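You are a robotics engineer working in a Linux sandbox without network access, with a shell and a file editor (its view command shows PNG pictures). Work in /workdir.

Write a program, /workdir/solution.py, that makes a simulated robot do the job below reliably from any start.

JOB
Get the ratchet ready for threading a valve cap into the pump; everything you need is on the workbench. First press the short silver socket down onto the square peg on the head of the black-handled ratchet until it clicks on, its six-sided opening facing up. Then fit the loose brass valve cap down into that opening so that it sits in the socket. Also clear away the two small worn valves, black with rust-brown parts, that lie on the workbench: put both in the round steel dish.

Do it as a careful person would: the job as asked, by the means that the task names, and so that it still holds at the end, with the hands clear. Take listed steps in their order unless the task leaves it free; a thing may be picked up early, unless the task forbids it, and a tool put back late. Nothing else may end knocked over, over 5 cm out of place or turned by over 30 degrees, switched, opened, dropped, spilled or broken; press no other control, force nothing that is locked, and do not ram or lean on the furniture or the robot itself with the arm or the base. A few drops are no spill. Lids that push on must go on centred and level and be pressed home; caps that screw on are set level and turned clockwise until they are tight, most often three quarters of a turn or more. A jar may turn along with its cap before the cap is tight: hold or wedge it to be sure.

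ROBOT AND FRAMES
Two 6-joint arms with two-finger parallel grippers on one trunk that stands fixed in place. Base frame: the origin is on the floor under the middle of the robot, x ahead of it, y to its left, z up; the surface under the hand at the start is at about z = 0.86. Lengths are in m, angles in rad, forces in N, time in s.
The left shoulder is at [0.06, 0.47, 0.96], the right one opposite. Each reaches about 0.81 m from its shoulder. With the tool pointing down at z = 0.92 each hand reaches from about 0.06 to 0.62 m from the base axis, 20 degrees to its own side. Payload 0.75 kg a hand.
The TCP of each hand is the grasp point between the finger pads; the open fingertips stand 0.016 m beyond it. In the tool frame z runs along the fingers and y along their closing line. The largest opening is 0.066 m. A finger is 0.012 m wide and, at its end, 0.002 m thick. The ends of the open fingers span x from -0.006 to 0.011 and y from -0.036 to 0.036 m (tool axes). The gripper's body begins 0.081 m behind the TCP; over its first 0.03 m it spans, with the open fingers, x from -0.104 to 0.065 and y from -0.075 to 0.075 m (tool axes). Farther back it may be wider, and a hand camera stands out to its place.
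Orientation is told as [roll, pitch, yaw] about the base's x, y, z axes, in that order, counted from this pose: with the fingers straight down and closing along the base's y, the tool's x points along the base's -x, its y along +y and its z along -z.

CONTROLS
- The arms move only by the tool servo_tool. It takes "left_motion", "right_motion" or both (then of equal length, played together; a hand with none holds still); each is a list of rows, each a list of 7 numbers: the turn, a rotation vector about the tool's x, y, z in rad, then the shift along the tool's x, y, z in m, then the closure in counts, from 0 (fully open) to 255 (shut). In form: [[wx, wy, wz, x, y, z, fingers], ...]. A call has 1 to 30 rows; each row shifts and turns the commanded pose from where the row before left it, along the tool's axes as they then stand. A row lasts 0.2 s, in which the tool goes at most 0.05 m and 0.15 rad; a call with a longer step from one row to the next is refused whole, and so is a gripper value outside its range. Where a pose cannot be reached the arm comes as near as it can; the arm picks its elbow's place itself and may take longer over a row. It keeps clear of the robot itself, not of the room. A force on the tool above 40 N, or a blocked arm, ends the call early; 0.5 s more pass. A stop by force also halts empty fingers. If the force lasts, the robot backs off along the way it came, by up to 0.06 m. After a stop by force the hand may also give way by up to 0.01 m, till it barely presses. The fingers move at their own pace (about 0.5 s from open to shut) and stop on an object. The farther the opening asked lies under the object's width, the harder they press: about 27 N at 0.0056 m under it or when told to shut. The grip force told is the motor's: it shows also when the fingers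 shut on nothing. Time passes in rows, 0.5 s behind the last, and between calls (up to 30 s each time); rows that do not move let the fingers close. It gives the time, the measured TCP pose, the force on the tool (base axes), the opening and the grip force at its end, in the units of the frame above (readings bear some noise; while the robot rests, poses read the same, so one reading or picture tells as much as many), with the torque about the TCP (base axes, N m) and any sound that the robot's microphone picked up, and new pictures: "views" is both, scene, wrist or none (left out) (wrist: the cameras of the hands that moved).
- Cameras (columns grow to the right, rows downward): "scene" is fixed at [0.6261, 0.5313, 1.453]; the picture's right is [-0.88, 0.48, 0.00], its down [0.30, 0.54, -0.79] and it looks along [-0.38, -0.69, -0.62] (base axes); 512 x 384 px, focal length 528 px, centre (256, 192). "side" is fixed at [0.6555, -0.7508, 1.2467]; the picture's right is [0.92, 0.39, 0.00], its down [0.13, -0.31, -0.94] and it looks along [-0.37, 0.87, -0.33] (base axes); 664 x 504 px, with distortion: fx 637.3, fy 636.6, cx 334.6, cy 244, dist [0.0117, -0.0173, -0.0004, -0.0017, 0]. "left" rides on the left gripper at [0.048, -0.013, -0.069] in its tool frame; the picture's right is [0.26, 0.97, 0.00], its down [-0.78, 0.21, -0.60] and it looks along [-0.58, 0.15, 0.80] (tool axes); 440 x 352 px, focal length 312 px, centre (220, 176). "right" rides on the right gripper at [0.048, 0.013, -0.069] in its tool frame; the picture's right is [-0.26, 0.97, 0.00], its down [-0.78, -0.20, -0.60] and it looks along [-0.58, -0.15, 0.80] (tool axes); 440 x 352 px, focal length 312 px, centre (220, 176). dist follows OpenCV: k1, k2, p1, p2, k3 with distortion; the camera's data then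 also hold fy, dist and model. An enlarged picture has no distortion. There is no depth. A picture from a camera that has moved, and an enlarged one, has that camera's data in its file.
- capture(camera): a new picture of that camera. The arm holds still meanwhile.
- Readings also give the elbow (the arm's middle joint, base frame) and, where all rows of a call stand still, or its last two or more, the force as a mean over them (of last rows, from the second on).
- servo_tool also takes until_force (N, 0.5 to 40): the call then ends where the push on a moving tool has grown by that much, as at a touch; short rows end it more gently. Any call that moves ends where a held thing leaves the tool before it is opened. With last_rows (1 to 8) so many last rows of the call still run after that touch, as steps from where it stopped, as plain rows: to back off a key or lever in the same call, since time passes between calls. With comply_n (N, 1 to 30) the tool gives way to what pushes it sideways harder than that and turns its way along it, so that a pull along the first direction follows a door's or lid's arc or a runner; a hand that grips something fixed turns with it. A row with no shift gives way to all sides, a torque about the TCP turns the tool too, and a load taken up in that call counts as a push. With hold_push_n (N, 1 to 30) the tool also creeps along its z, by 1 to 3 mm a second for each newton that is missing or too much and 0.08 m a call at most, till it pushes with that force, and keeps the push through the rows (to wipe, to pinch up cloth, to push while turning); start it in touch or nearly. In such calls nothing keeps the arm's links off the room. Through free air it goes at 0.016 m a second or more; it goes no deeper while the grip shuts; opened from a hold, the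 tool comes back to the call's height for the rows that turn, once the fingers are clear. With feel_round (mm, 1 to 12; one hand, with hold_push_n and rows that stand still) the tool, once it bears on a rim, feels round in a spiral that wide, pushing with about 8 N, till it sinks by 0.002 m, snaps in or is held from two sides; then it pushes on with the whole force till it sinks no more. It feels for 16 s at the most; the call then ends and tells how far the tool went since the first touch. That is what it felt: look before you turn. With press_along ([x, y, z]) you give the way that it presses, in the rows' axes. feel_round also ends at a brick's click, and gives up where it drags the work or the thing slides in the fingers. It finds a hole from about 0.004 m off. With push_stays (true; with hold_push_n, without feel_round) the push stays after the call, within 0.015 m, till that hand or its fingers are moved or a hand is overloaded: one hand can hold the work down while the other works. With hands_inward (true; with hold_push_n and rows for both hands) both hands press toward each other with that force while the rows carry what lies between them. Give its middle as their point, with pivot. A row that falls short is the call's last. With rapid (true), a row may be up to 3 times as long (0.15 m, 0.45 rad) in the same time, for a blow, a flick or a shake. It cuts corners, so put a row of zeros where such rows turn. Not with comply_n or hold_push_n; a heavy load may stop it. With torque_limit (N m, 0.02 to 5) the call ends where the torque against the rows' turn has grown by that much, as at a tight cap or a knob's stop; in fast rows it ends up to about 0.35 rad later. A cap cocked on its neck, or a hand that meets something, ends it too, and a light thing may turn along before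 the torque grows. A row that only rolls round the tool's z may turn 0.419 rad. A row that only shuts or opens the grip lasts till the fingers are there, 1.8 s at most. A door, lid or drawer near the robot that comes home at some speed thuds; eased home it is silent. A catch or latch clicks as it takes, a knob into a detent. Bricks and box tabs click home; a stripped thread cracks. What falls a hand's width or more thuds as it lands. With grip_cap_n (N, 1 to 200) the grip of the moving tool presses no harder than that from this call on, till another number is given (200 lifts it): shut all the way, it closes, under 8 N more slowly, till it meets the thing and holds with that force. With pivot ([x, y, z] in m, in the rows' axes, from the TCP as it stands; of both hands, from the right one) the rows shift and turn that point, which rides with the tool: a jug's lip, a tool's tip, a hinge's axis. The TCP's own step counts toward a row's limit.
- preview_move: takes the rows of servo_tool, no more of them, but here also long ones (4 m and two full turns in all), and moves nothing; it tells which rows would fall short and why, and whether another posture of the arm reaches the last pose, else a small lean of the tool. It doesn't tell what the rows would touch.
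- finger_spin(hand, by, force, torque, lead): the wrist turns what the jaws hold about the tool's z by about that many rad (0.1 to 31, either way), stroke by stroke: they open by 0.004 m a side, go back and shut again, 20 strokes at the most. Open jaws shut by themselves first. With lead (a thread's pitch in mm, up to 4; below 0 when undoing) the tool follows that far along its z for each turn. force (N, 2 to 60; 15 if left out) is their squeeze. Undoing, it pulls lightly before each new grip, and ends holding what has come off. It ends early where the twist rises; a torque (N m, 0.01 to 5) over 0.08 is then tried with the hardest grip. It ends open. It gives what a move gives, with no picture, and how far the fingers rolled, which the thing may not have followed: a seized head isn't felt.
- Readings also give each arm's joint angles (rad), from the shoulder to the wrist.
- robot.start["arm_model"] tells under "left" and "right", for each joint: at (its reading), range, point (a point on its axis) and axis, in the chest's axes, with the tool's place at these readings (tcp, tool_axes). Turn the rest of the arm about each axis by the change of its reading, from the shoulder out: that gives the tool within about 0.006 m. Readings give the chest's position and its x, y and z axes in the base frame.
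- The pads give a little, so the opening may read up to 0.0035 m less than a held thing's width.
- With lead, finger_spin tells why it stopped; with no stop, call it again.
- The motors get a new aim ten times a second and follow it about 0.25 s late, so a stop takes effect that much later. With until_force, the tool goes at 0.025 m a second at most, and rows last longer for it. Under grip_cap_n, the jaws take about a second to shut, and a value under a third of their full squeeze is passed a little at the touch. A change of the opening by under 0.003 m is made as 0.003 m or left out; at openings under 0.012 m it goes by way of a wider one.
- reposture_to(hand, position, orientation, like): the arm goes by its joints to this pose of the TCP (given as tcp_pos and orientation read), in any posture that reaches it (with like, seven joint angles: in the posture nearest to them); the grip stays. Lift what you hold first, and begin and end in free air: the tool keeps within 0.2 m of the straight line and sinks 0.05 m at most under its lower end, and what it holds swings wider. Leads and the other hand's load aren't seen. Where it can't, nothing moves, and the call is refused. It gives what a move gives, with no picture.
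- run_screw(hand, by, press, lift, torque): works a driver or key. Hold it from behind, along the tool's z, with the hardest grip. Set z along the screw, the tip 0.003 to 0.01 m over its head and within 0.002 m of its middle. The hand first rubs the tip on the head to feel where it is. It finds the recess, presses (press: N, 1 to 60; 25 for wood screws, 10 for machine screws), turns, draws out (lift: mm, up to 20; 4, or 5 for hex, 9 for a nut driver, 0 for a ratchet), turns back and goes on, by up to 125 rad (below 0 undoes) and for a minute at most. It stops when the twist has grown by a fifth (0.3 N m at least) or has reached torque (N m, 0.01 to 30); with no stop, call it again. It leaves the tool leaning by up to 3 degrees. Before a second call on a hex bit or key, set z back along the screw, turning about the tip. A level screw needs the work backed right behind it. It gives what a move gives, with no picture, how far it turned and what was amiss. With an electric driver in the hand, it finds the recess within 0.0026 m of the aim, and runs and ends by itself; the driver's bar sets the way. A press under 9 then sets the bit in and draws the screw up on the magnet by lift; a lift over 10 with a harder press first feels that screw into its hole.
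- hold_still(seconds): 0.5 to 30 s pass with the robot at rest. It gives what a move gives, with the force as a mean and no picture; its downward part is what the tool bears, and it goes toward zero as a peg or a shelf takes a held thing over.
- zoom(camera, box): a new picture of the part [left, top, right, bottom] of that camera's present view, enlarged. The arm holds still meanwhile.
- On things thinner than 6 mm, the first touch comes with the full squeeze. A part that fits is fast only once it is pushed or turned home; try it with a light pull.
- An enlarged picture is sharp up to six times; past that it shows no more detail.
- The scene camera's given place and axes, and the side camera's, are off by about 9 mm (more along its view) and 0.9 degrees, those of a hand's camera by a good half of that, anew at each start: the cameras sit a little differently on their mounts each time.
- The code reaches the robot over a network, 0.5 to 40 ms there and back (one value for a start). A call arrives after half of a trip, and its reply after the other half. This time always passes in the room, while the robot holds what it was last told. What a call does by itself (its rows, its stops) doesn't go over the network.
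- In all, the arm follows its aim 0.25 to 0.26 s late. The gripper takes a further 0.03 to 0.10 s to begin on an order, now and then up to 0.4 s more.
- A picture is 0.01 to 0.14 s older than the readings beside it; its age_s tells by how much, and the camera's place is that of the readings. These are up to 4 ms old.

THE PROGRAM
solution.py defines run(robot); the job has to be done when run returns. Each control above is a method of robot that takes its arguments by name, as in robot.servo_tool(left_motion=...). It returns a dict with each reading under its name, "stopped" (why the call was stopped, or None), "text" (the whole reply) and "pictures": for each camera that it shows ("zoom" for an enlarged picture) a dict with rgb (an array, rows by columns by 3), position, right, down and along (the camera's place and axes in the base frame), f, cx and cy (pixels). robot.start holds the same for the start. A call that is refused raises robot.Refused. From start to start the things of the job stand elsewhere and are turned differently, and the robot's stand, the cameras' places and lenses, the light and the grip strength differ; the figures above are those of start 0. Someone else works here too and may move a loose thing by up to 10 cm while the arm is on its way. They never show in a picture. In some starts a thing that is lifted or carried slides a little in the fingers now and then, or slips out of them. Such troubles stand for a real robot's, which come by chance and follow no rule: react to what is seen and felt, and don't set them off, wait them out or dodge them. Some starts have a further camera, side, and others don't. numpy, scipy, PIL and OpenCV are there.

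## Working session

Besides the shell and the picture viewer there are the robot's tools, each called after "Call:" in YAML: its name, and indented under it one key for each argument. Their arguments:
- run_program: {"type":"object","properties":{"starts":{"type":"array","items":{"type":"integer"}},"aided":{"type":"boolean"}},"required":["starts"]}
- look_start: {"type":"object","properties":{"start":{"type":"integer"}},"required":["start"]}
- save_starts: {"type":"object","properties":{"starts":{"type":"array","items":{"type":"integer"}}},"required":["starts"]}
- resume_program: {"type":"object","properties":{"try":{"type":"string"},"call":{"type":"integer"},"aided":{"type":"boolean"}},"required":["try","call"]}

Start 0 reads:
clock: 0.0
left_tcp_pos: [0.305, 0.1796, 1.0885]
left_orientation: [0.009, 0.007, -0.002]
left_contact_force: [0.2, 0.4, -0.4]
left_ft_torque: [-0.02, 0.01, -0.01]
left_opening: 0.0659
left_grip_force: 0.2
left_joint angles: [0.869, 0.082, 0.0, 1.375, 0.002, 1.696, 0.867]
left_elbow: [0.114, 0.4059, 1.2539]
right_tcp_pos: [0.2752, -0.0922, 1.0874]
right_orientation: [-0.012, 0.005, 0.0]
right_contact_force: [0.2, -0.6, 0.9]
right_ft_torque: [-0.02, 0.0, -0.03]
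right_opening: 0.0659
right_grip_force: 0.1
right_joint angles: [1.052, 0.29, 0.0, 1.091, 0.0, 1.775, 1.051]
right_elbow: [0.1308, -0.3459, 1.2302]
chest position: [0.0, 0.0, 0.9601]
chest axes: [[1.0, -0.0002, 0.0], [0.0002, 1.0, 0.0], [0.0, 0.0, 1.0]]
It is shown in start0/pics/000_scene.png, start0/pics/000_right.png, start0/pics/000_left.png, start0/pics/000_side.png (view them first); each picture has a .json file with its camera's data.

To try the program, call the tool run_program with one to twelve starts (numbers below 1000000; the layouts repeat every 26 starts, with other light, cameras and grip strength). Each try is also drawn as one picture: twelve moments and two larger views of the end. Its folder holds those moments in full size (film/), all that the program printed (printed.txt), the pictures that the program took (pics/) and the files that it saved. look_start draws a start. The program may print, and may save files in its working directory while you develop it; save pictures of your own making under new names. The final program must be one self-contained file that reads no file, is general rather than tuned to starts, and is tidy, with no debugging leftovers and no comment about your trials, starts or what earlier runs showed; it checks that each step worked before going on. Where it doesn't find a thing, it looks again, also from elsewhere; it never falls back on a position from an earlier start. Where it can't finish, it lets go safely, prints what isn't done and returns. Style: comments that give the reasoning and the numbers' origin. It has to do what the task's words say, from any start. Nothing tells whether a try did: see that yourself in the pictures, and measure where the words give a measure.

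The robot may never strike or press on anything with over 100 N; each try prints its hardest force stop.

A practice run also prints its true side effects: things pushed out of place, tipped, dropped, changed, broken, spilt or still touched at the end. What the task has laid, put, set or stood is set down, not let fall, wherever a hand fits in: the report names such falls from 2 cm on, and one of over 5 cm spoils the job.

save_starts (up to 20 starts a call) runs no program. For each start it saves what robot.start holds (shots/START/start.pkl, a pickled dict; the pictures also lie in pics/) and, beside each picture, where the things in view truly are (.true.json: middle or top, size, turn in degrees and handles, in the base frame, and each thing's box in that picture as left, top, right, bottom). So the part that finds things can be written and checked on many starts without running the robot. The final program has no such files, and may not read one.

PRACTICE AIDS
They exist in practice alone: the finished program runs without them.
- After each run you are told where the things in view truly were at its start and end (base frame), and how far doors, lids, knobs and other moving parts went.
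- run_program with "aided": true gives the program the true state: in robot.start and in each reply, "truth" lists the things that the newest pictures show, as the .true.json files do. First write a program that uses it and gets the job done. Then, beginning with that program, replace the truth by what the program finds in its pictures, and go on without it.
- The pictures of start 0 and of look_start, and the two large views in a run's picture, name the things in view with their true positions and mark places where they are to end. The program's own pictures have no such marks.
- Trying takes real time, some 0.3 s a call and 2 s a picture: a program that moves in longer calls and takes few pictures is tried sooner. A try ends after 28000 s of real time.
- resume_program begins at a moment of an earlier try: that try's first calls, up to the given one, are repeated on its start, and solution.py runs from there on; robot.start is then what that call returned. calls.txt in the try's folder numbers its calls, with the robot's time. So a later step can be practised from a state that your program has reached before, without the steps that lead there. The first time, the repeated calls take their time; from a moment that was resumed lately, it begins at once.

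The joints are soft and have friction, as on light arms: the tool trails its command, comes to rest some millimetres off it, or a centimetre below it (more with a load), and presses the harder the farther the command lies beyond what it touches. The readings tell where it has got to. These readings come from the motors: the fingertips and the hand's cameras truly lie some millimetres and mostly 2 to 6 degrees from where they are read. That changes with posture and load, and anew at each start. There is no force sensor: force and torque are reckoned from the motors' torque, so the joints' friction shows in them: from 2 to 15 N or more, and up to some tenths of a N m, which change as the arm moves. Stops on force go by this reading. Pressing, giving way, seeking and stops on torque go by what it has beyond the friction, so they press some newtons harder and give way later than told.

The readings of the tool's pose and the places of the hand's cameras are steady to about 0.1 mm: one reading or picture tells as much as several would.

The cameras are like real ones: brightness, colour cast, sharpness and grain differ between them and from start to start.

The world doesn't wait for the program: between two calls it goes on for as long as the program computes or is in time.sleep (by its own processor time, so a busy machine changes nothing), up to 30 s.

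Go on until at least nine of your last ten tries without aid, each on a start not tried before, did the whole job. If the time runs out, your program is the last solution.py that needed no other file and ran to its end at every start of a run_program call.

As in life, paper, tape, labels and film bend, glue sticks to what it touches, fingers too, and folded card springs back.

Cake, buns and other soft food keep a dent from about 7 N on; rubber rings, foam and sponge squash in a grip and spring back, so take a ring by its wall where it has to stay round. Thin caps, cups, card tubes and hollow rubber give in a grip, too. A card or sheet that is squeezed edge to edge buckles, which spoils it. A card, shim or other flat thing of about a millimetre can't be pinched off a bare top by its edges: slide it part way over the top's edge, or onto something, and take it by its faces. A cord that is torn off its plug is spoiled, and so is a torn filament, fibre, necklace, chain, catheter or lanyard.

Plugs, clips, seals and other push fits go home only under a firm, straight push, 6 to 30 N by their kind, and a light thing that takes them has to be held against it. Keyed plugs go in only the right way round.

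```bash
cd /workdir; ls -laR . | head -50; cat start0/pics/*.json; nproc; free -g; python3 -c "import sys, numpy, scipy, cv2; print(sys.version, numpy.__version__, scipy.__version__, cv2.__version__)"
```

```text
.:
total 16
drwxr-xr-x  4 agent agent 4096 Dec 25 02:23 .
drwxr-xr-x 22 root  root  4096 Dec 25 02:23 ..
drwxr-xr-x  2 agent agent 4096 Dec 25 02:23 pics
drwxr-xr-x  3 agent agent 4096 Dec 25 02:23 start0

./pics:
total 8
drwxr-xr-x 2 agent agent 4096 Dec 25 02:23 .
drwxr-xr-x 4 agent agent 4096 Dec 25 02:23 ..

./start0:
total 12
drwxr-xr-x 3 agent agent 4096 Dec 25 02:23 .
drwxr-xr-x 4 agent agent 4096 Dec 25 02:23 ..
drwxr-xr-x 2 agent agent 4096 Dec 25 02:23 pics

./start0/pics:
total 1208
drwxr-xr-x 2 agent agent   4096 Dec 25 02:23 .
drwxr-xr-x 3 agent agent   4096 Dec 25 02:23 ..
-rw-r--r-- 1 agent agent    196 Jan  1  1970 000_left.json
-rw-r--r-- 1 agent agent 197670 Jan  1  1970 000_left.png
-rw-r--r-- 1 agent agent    200 Jan  1  1970 000_right.json
-rw-r--r-- 1 agent agent 204477 Jan  1  1970 000_right.png
-rw-r--r-- 1 agent agent    197 Jan  1  1970 000_scene.json
-rw-r--r-- 1 agent agent 312065 Jan  1  1970 000_scene.png
-rw-r--r-- 1 agent agent    277 Jan  1  1970 000_side.json
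-rw-r--r-- 1 agent agent 491037 Jan  1  1970 000_side.png
{"position": [0.2579, 0.1668, 1.158], "right": [-0.2552, 0.9669, 0.0109], "down": [0.7802, 0.1993, 0.593], "along": [0.5711, 0.1598, -0.8052], "f": 312.0, "cx": 220.0, "cy": 176.0, "age_s": 0.039}{"position": [0.2281, -0.0788, 1.1569], "right": [0.2545, 0.967, -0.0119], "down": [0.7793, -0.1978, 0.5946], "along": [0.5726, -0.1606, -0.8039], "f": 312.0, "cx": 220.0, "cy": 176.0, "age_s": 0.034}{"position": [0.6261, 0.5313, 1.453], "right": [-0.8759, 0.4824, 0.0], "down": [0.2976, 0.5404, -0.7871], "along": [-0.3797, -0.6894, -0.6169], "f": 527.5, "cx": 256.0, "cy": 192.0, "age_s": 0.041}{"position": [0.6555, -0.7508, 1.2467], "right": [0.922, 0.3872, 0.0], "down": [0.1283, -0.3055, -0.9435], "along": [-0.3653, 0.8699, -0.3313], "f": 637.3, "cx": 334.6, "cy": 244.0, "fy": 636.6, "dist": [0.0117, -0.0173, -0.0004, -0.0017, 0], "model": "radial", "age_s": 0.044}2
               total        used        free      shared  buff/cache   available
Mem:               3           0           3           0           0           3
Swap:              0           0           0
3.13.15 (main, Aug  5 2026, 12:25:43) [GCC 15.3.0] 2.3.5 1.16.1 4.12.0
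```

View /workdir/start0/pics/000_scene.png

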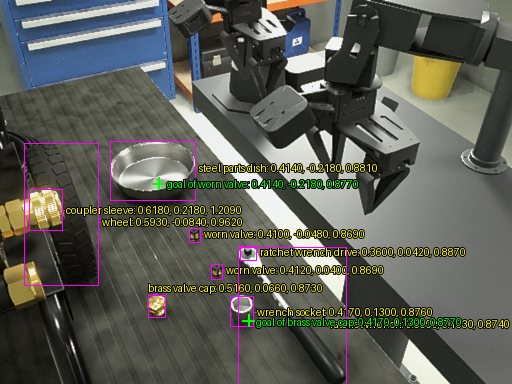

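View /workdir/start0/pics/000_right.png

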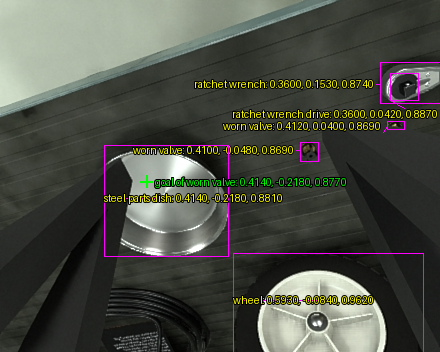

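View /workdir/start0/pics/000_left.png

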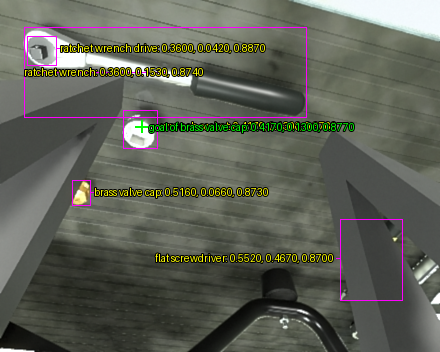

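View /workdir/start0/pics/000_side.png

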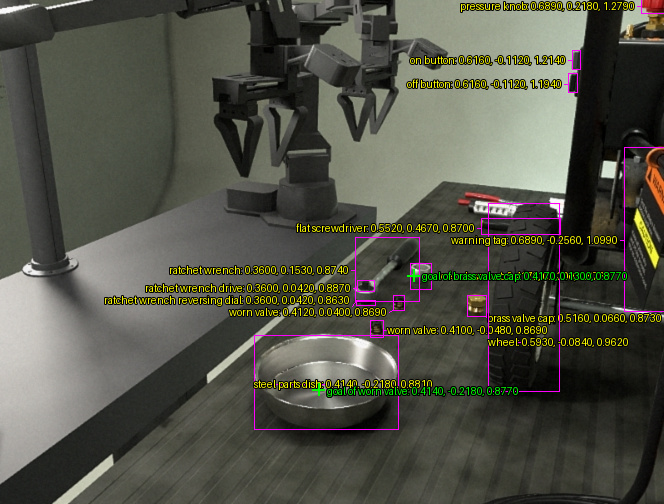

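Call:
save_starts:
  starts: [0,1,2,3,4,5,6,7,8,9,10,11,12,13,14,15,16,17,18,19]

```text
shots/0: start.pkl, pics/000_scene.true.json, pics/000_right.true.json, pics/000_left.true.json, pics/000_side.true.json
shots/1: start.pkl, pics/000_scene.true.json, pics/000_right.true.json, pics/000_left.true.json, pics/000_side.true.json
shots/2: start.pkl, pics/000_scene.true.json, pics/000_right.true.json, pics/000_left.true.json, pics/000_side.true.json
shots/3: start.pkl, pics/000_scene.true.json, pics/000_right.true.json, pics/000_left.true.json, pics/000_side.true.json
shots/4: start.pkl, pics/000_scene.true.json, pics/000_right.true.json, pics/000_left.true.json, pics/000_side.true.json
shots/5: start.pkl, pics/000_scene.true.json, pics/000_right.true.json, pics/000_left.true.json, pics/000_side.true.json
shots/6: start.pkl, pics/000_scene.true.json, pics/000_right.true.json, pics/000_left.true.json, pics/000_side.true.json
shots/7: start.pkl, pics/000_scene.true.json, pics/000_right.true.json, pics/000_left.true.json, pics/000_side.true.json
shots/8: start.pkl, pics/000_scene.true.json, pics/000_right.true.json, pics/000_left.true.json, pics/000_side.true.json
shots/9: start.pkl, pics/000_scene.true.json, pics/000_right.true.json, pics/000_left.true.json, pics/000_side.true.json
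shots/10: start.pkl, pics/000_scene.true.json, pics/000_right.true.json, pics/000_left.true.json, pics/000_side.true.json
shots/11: start.pkl, pics/000_scene.true.json, pics/000_right.true.json, pics/000_left.true.json, pics/000_side.true.json
shots/12: start.pkl, pics/000_scene.true.json, pics/000_right.true.json, pics/000_left.true.json, pics/000_side.true.json
shots/13: start.pkl, pics/000_scene.true.json, pics/000_right.true.json, pics/000_left.true.json, pics/000_side.true.json
shots/14: start.pkl, pics/000_scene.true.json, pics/000_right.true.json, pics/000_left.true.json, pics/000_side.true.json
shots/15: start.pkl, pics/000_scene.true.json, pics/000_right.true.json, pics/000_left.true.json, pics/000_side.true.json
shots/16: start.pkl, pics/000_scene.true.json, pics/000_right.true.json, pics/000_left.true.json, pics/000_side.true.json
shots/17: start.pkl, pics/000_scene.true.json, pics/000_right.true.json, pics/000_left.true.json, pics/000_side.true.json
shots/18: start.pkl, pics/000_scene.true.json, pics/000_right.true.json, pics/000_left.true.json, pics/000_side.true.json
shots/19: start.pkl, pics/000_scene.true.json, pics/000_right.true.json, pics/000_left.true.json, pics/000_side.true.json
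```

Call:
save_starts:
  starts: [20,21,22,23,24,25,26,27,28,29,30,31,32,33,34,35,36,37,38,39]

```text
shots/20: start.pkl, pics/000_scene.true.json, pics/000_right.true.json, pics/000_left.true.json, pics/000_side.true.json
shots/21: start.pkl, pics/000_scene.true.json, pics/000_right.true.json, pics/000_left.true.json, pics/000_side.true.json
shots/22: start.pkl, pics/000_scene.true.json, pics/000_right.true.json, pics/000_left.true.json, pics/000_side.true.json
shots/23: start.pkl, pics/000_scene.true.json, pics/000_right.true.json, pics/000_left.true.json, pics/000_side.true.json
shots/24: start.pkl, pics/000_scene.true.json, pics/000_right.true.json, pics/000_left.true.json, pics/000_side.true.json
shots/25: start.pkl, pics/000_scene.true.json, pics/000_right.true.json, pics/000_left.true.json, pics/000_side.true.json
shots/26: start.pkl, pics/000_scene.true.json, pics/000_right.true.json, pics/000_left.true.json, pics/000_side.true.json
shots/27: start.pkl, pics/000_scene.true.json, pics/000_right.true.json, pics/000_left.true.json, pics/000_side.true.json
shots/28: start.pkl, pics/000_scene.true.json, pics/000_right.true.json, pics/000_left.true.json, pics/000_side.true.json
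shots/29: start.pkl, pics/000_scene.true.json, pics/000_right.true.json, pics/000_left.true.json, pics/000_side.true.json
shots/30: start.pkl, pics/000_scene.true.json, pics/000_right.true.json, pics/000_left.true.json, pics/000_side.true.json
shots/31: start.pkl, pics/000_scene.true.json, pics/000_right.true.json, pics/000_left.true.json, pics/000_side.true.json
shots/32: start.pkl, pics/000_scene.true.json, pics/000_right.true.json, pics/000_left.true.json, pics/000_side.true.json
shots/33: start.pkl, pics/000_scene.true.json, pics/000_right.true.json, pics/000_left.true.json, pics/000_side.true.json
shots/34: start.pkl, pics/000_scene.true.json, pics/000_right.true.json, pics/000_left.true.json, pics/000_side.true.json
shots/35: start.pkl, pics/000_scene.true.json, pics/000_right.true.json, pics/000_left.true.json, pics/000_side.true.json
shots/36: start.pkl, pics/000_scene.true.json, pics/000_right.true.json, pics/000_left.true.json, pics/000_side.true.json
shots/37: start.pkl, pics/000_scene.true.json, pics/000_right.true.json, pics/000_left.true.json, pics/000_side.true.json
shots/38: start.pkl, pics/000_scene.true.json, pics/000_right.true.json, pics/000_left.true.json, pics/000_side.true.json
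shots/39: start.pkl, pics/000_scene.true.json, pics/000_right.true.json, pics/000_left.true.json, pics/000_side.true.json
```

```bash
cd /workdir; ls shots/0 shots/0/pics; cat shots/0/pics/000_scene.true.json; echo; cat shots/0/pics/000_left.true.json; echo; python3 -c "
import pickle
s=pickle.load(open('shots/0/start.pkl','rb'))
for k,v in s.items():
    if k=='pictures':
        for c,p in v.items(): print(c,{a:(b if a!='rgb' else b.shape) for a,b in p.items()})
    else: print(k,repr(v))
"
```

```text
shots/0:
pics
start.pkl

shots/0/pics:
000_left.json
000_left.png
000_left.true.json
000_right.json
000_right.png
000_right.true.json
000_scene.json
000_scene.png
000_scene.true.json
000_side.json
000_side.png
000_side.true.json
{"time_s": 0.0, "things": [{"name": "ratchet wrench drive", "centre": [0.36, 0.042, 0.887], "moves": "turns", "axis": [0.0, 0.0, 1.0], "pivot": [0.36, 0.042, 0.882], "now": -0.0, "shut_open": [0.0, 360.0], "box": [240, 246, 256, 260]}, {"name": "brass valve cap", "centre": [0.516, 0.066, 0.873], "size": [0.025, 0.022, 0.025], "yaw": -172.0, "tilt": 0, "foot_top_z": [0.86, 0.885], "box": [148, 295, 165, 317]}, {"name": "wrench socket", "centre": [0.417, 0.13, 0.876], "size": [0.032, 0.029, 0.032], "yaw": -42.0, "tilt": 0, "foot_top_z": [0.86, 0.892], "box": [230, 296, 253, 326]}, {"name": "worn valve", "centre": [0.41, -0.048, 0.869], "size": [0.016, 0.016, 0.018], "yaw": 50.0, "tilt": 0, "foot_top_z": [0.86, 0.878], "box": [189, 228, 200, 242]}, {"name": "steel parts dish", "centre": [0.414, -0.218, 0.881], "size": [0.15, 0.146, 0.042], "yaw": -31.0, "tilt": 0, "foot_top_z": [0.86, 0.902], "box": [110, 141, 195, 200]}, {"name": "worn valve", "centre": [0.412, 0.04, 0.869], "size": [0.016, 0.016, 0.018], "yaw": -33.0, "tilt": 0, "foot_top_z": [0.86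, 0.878], "box": [211, 264, 222, 279]}, {"name": "ratchet wrench", "centre": [0.36, 0.153, 0.874], "size": [0.254, 0.032, 0.027], "yaw": -90.0, "tilt": 0, "foot_top_z": [0.86, 0.887], "box": [238, 247, 346, 384]}, {"name": "ratchet wrench reversing dial", "centre": [0.36, 0.042, 0.863], "handles": [[0.36, 0.042, 0.863]], "moves": "turns", "axis": [0.0, 0.0, 1.0], "pivot": [0.36, 0.042, 0.86], "now": -0.0, "shut_open": [0.0, 40.0]}, {"name": "coupler sleeve", "centre": [0.618, 0.218, 1.209], "handles": [[0.618, 0.218, 1.209]], "moves": "slides", "axis": [1.0, 0.0, 0.0], "now": -0.0, "shut_open": [0.0, 0.005], "box": [29, 189, 62, 230]}, {"name": "wheel", "centre": [0.593, -0.084, 0.962], "moves": "turns", "axis": [1.0, 0.0, 0.0], "pivot": [0.593, -0.084, 0.962], "now": -0.0, "shut_open": [0.0, 360.0], "box": [24, 143, 98, 285]}, {"name": "off button", "centre": [0.616, -0.112, 1.194], "moves": "slides", "axis": [1.0, 0.0, 0.0], "now": -0.0, "shut_open": [0.0, 0.004]}, {"name": "on button", "centre": [0.616, -0.112, 1.214], "moves": "slides", "axis": [1.0, 0.0, 0.0], "now": -0.0, "shut_open": [0.0, 0.004]}, {"name": "flat screwdriver", "centre": [0.552, 0.467, 0.87], "size": [0.215, 0.02, 0.023], "yaw": 1.0, "tilt": 30, "foot_top_z": [0.855, 0.884]}, {"name": "pressure knob", "centre": [0.689, 0.218, 1.279], "handles": [[0.689, 0.218, 1.281]], "moves": "turns", "axis": [0.0, 0.0, -1.0], "pivot": [0.689, 0.218, 1.259], "now": 0.0, "shut_open": [0.0, 330.0]}, {"name": "warning tag", "centre": [0.689, -0.256, 1.099], "moves": "turns", "axis": [0.24, -0.97, 0.0], "pivot": [0.688, -0.252, 1.155], "now": -0.0, "shut_open": [0.0, 80.0]}]}
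{"time_s": 0.0, "things": [{"name": "ratchet wrench drive", "centre": [0.36, 0.042, 0.887], "moves": "turns", "axis": [0.0, 0.0, 1.0], "pivot": [0.36, 0.042, 0.882], "now": -0.0, "shut_open": [0.0, 360.0], "box": [27, 36, 56, 65]}, {"name": "brass valve cap", "centre": [0.516, 0.066, 0.873], "size": [0.025, 0.022, 0.025], "yaw": -172.0, "tilt": 0, "foot_top_z": [0.86, 0.885], "box": [72, 180, 90, 205]}, {"name": "wrench socket", "centre": [0.417, 0.13, 0.876], "size": [0.032, 0.029, 0.032], "yaw": -42.0, "tilt": 0, "foot_top_z": [0.86, 0.892], "box": [123, 110, 157, 148]}, {"name": "worn valve", "centre": [0.41, -0.048, 0.869], "size": [0.016, 0.016, 0.018], "yaw": 50.0, "tilt": 0, "foot_top_z": [0.86, 0.878]}, {"name": "steel parts dish", "centre": [0.414, -0.218, 0.881], "size": [0.15, 0.146, 0.042], "yaw": -31.0, "tilt": 0, "foot_top_z": [0.86, 0.902]}, {"name": "worn valve", "centre": [0.412, 0.04, 0.869], "size": [0.016, 0.016, 0.018], "yaw": -33.0, "tilt": 0, "foot_top_z": [0.86, 0.878]}, {"name": "ratchet wrench", "centre": [0.36, 0.153, 0.874], "size": [0.254, 0.032, 0.027], "yaw": -90.0, "tilt": 0, "foot_top_z": [0.86, 0.887], "box": [24, 27, 306, 117]}, {"name": "ratchet wrench reversing dial", "centre": [0.36, 0.042, 0.863], "handles": [[0.36, 0.042, 0.863]], "moves": "turns", "axis": [0.0, 0.0, 1.0], "pivot": [0.36, 0.042, 0.86], "now": -0.0, "shut_open": [0.0, 40.0]}, {"name": "coupler sleeve", "centre": [0.618, 0.218, 1.209], "handles": [[0.618, 0.218, 1.209]], "moves": "slides", "axis": [1.0, 0.0, 0.0], "now": -0.0, "shut_open": [0.0, 0.005]}, {"name": "wheel", "centre": [0.593, -0.084, 0.962], "moves": "turns", "axis": [1.0, 0.0, 0.0], "pivot": [0.593, -0.084, 0.962], "now": -0.0, "shut_open": [0.0, 360.0]}, {"name": "off button", "centre": [0.616, -0.112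, 1.194], "moves": "slides", "axis": [1.0, 0.0, 0.0], "now": -0.0, "shut_open": [0.0, 0.004]}, {"name": "on button", "centre": [0.616, -0.112, 1.214], "moves": "slides", "axis": [1.0, 0.0, 0.0], "now": -0.0, "shut_open": [0.0, 0.004]}, {"name": "flat screwdriver", "centre": [0.552, 0.467, 0.87], "size": [0.215, 0.02, 0.023], "yaw": 1.0, "tilt": 30, "foot_top_z": [0.855, 0.884], "box": [340, 219, 402, 300]}, {"name": "pressure knob", "centre": [0.689, 0.218, 1.279], "handles": [[0.689, 0.218, 1.281]], "moves": "turns", "axis": [0.0, 0.0, -1.0], "pivot": [0.689, 0.218, 1.259], "now": 0.0, "shut_open": [0.0, 330.0]}, {"name": "warning tag", "centre": [0.689, -0.256, 1.099], "moves": "turns", "axis": [0.24, -0.97, 0.0], "pivot": [0.688, -0.252, 1.155], "now": -0.0, "shut_open": [0.0, 80.0]}]}
stopped None
text 'clock: 0.0\nleft_tcp_pos: [0.305, 0.1796, 1.0885]\nleft_orientation: [0.009, 0.007, -0.002]\nleft_contact_force: [0.2, 0.4, -0.4]\nleft_ft_torque: [-0.02, 0.01, -0.01]\nleft_opening: 0.0659\nleft_grip_force: 0.2\nleft_joint angles: [0.869, 0.082, 0.0, 1.375, 0.002, 1.696, 0.867]\nleft_elbow: [0.114, 0.4059, 1.2539]\nright_tcp_pos: [0.2752, -0.0922, 1.0874]\nright_orientation: [-0.012, 0.005, 0.0]\nright_contact_force: [0.2, -0.6, 0.9]\nright_ft_torque: [-0.02, 0.0, -0.03]\nright_opening: 0.0659\nright_grip_force: 0.1\nright_joint angles: [1.052, 0.29, 0.0, 1.091, 0.0, 1.775, 1.051]\nright_elbow: [0.1308, -0.3459, 1.2302]\nchest position: [0.0, 0.0, 0.9601]\nchest axes: [[1.0, -0.0002, 0.0], [0.0002, 1.0, 0.0], [0.0, 0.0, 1.0]]'
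clock 0.0
left_tcp_pos [0.305, 0.1796, 1.0885]
left_orientation [0.009, 0.007, -0.002]
left_contact_force [0.2, 0.4, -0.4]
left_ft_torque [-0.02, 0.01, -0.01]
left_opening 0.0659
left_grip_force 0.2
left_joint angles [0.869, 0.082, 0.0, 1.375, 0.002, 1.696, 0.867]
left_elbow [0.114, 0.4059, 1.2539]
right_tcp_pos [0.2752, -0.0922, 1.0874]
right_orientation [-0.012, 0.005, 0.0]
right_contact_force [0.2, -0.6, 0.9]
right_ft_torque [-0.02, 0.0, -0.03]
right_opening 0.0659
right_grip_force 0.1
right_joint angles [1.052, 0.29, 0.0, 1.091, 0.0, 1.775, 1.051]
right_elbow [0.1308, -0.3459, 1.2302]
chest position [0.0, 0.0, 0.9601]
chest axes [[1.0, -0.0002, 0.0], [0.0002, 1.0, 0.0], [0.0, 0.0, 1.0]]
scene {'position': array([0.6261, 0.5313, 1.453 ]), 'right': array([-0.8759,  0.4824,  0.    ]), 'down': array([ 0.2976,  0.5404, -0.7871]), 'along': array([-0.3797, -0.6894, -0.6169]), 'f': 527.5, 'cx': 256.0, 'cy': 192.0, 'age_s': 0.041, 'rgb': (384, 512, 3)}
right {'position': array([ 0.2281, -0.0788,  1.1569]), 'right': array([ 0.2545,  0.967 , -0.0119]), 'down': array([ 0.7793, -0.1978,  0.5946]), 'along': array([ 0.5726, -0.1606, -0.8039]), 'f': 312.0, 'cx': 220.0, 'cy': 176.0, 'age_s': 0.034, 'rgb': (352, 440, 3)}
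left {'position': array([0.2579, 0.1668, 1.158 ]), 'right': array([-0.2552,  0.9669,  0.0109]), 'down': array([0.7802, 0.1993, 0.593 ]), 'along': array([ 0.5711,  0.1598, -0.8052]), 'f': 312.0, 'cx': 220.0, 'cy': 176.0, 'age_s': 0.039, 'rgb': (352, 440, 3)}
side {'position': array([ 0.6555, -0.7508,  1.2467]), 'right': array([0.922 , 0.3872, 0.    ]), 'down': array([ 0.1283, -0.3055, -0.9435]), 'along': array([-0.3653,  0.8699, -0.3313]), 'f': 637.3, 'cx': 334.6, 'cy': 244.0, 'fy': 636.6, 'dist': array([ 0.0117, -0.0173, -0.0004, -0.0017,  0.    ]), 'model': 'radial', 'age_s': 0.044, 'rgb': (504, 664, 3)}
arm_model {'left': {'at': [0.86952, 0.08221, 0.0, 1.37445, 0.00122, 1.69663, 0.86778], 'range': [[-3.05433, 3.05433], [-1.81514, 1.22173], [0.0, 0.0], [0.03491, 3.10669], [-3.05433, 3.05433], [-1.8326, 2.19911], [-3.05433, 3.05433]], 'point': [[0.06, 0.47, -0.0481], [0.06, 0.47, 0.0], [0.06, 0.47, 0.0], [0.1142, 0.4058, 0.2941], [0.2424, 0.254, 0.3169], [0.3065, 0.1781, 0.3283], [0.3056, 0.179, 0.2235]], 'axis': [[0.0, 0.0, -1.0], [0.764, 0.6452, 0.0], [0.0, 0.0, 0.0], [0.764, 0.6452, 0.0], [-0.641, 0.7591, -0.1139], [0.7641, 0.6451, -0.0012], [0.0084, -0.0081, 0.9999]], 'slides': [False, False, False, False, False, False, False], 'tcp': [0.3049, 0.1797, 0.1285], 'tool_axes': [[-1.0, 0.0011, 0.0077], [0.0011, 1.0, 0.0081], [-0.0076, 0.0081, -0.9999]]}, 'right': {'at': [1.05296, 0.2899, 0.0, 1.09101, -0.00017, 1.77448, 1.05104], 'range': [[-3.05433, 3.05433], [-1.81514, 1.22173], [0.0, 0.0], [0.03491, 3.10669], [-3.05433, 3.05433], [-1.8326, 2.19911], [-3.05433, 3.05433]], 'point': [[0.06, -0.47, -0.0481], [0.06, -0.47, 0.0], [0.06, -0.47, 0.0], [0.1307, -0.3459, 0.2705], [0.2279, -0.1753, 0.3082], [0.2766, -0.0899, 0.3271], [0.2759, -0.0912, 0.2224]], 'axis': [[0.0, 0.0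, 1.0], [-0.8688, 0.4951, 0.0], [0.0, 0.0, 0.0], [-0.8688, 0.4951, 0.0], [0.4862, 0.8532, 0.1888], [-0.8688, 0.4951, -0.0003], [-0.0066, -0.0122, -0.9999]], 'slides': [False, False, False, False, False, False, False], 'tcp': [0.2753, -0.0924, 0.1274], 'tool_axes': [[-1.0, -0.001, 0.0059], [-0.001, 0.9999, -0.0122], [-0.0058, -0.0122, -0.9999]]}}
```

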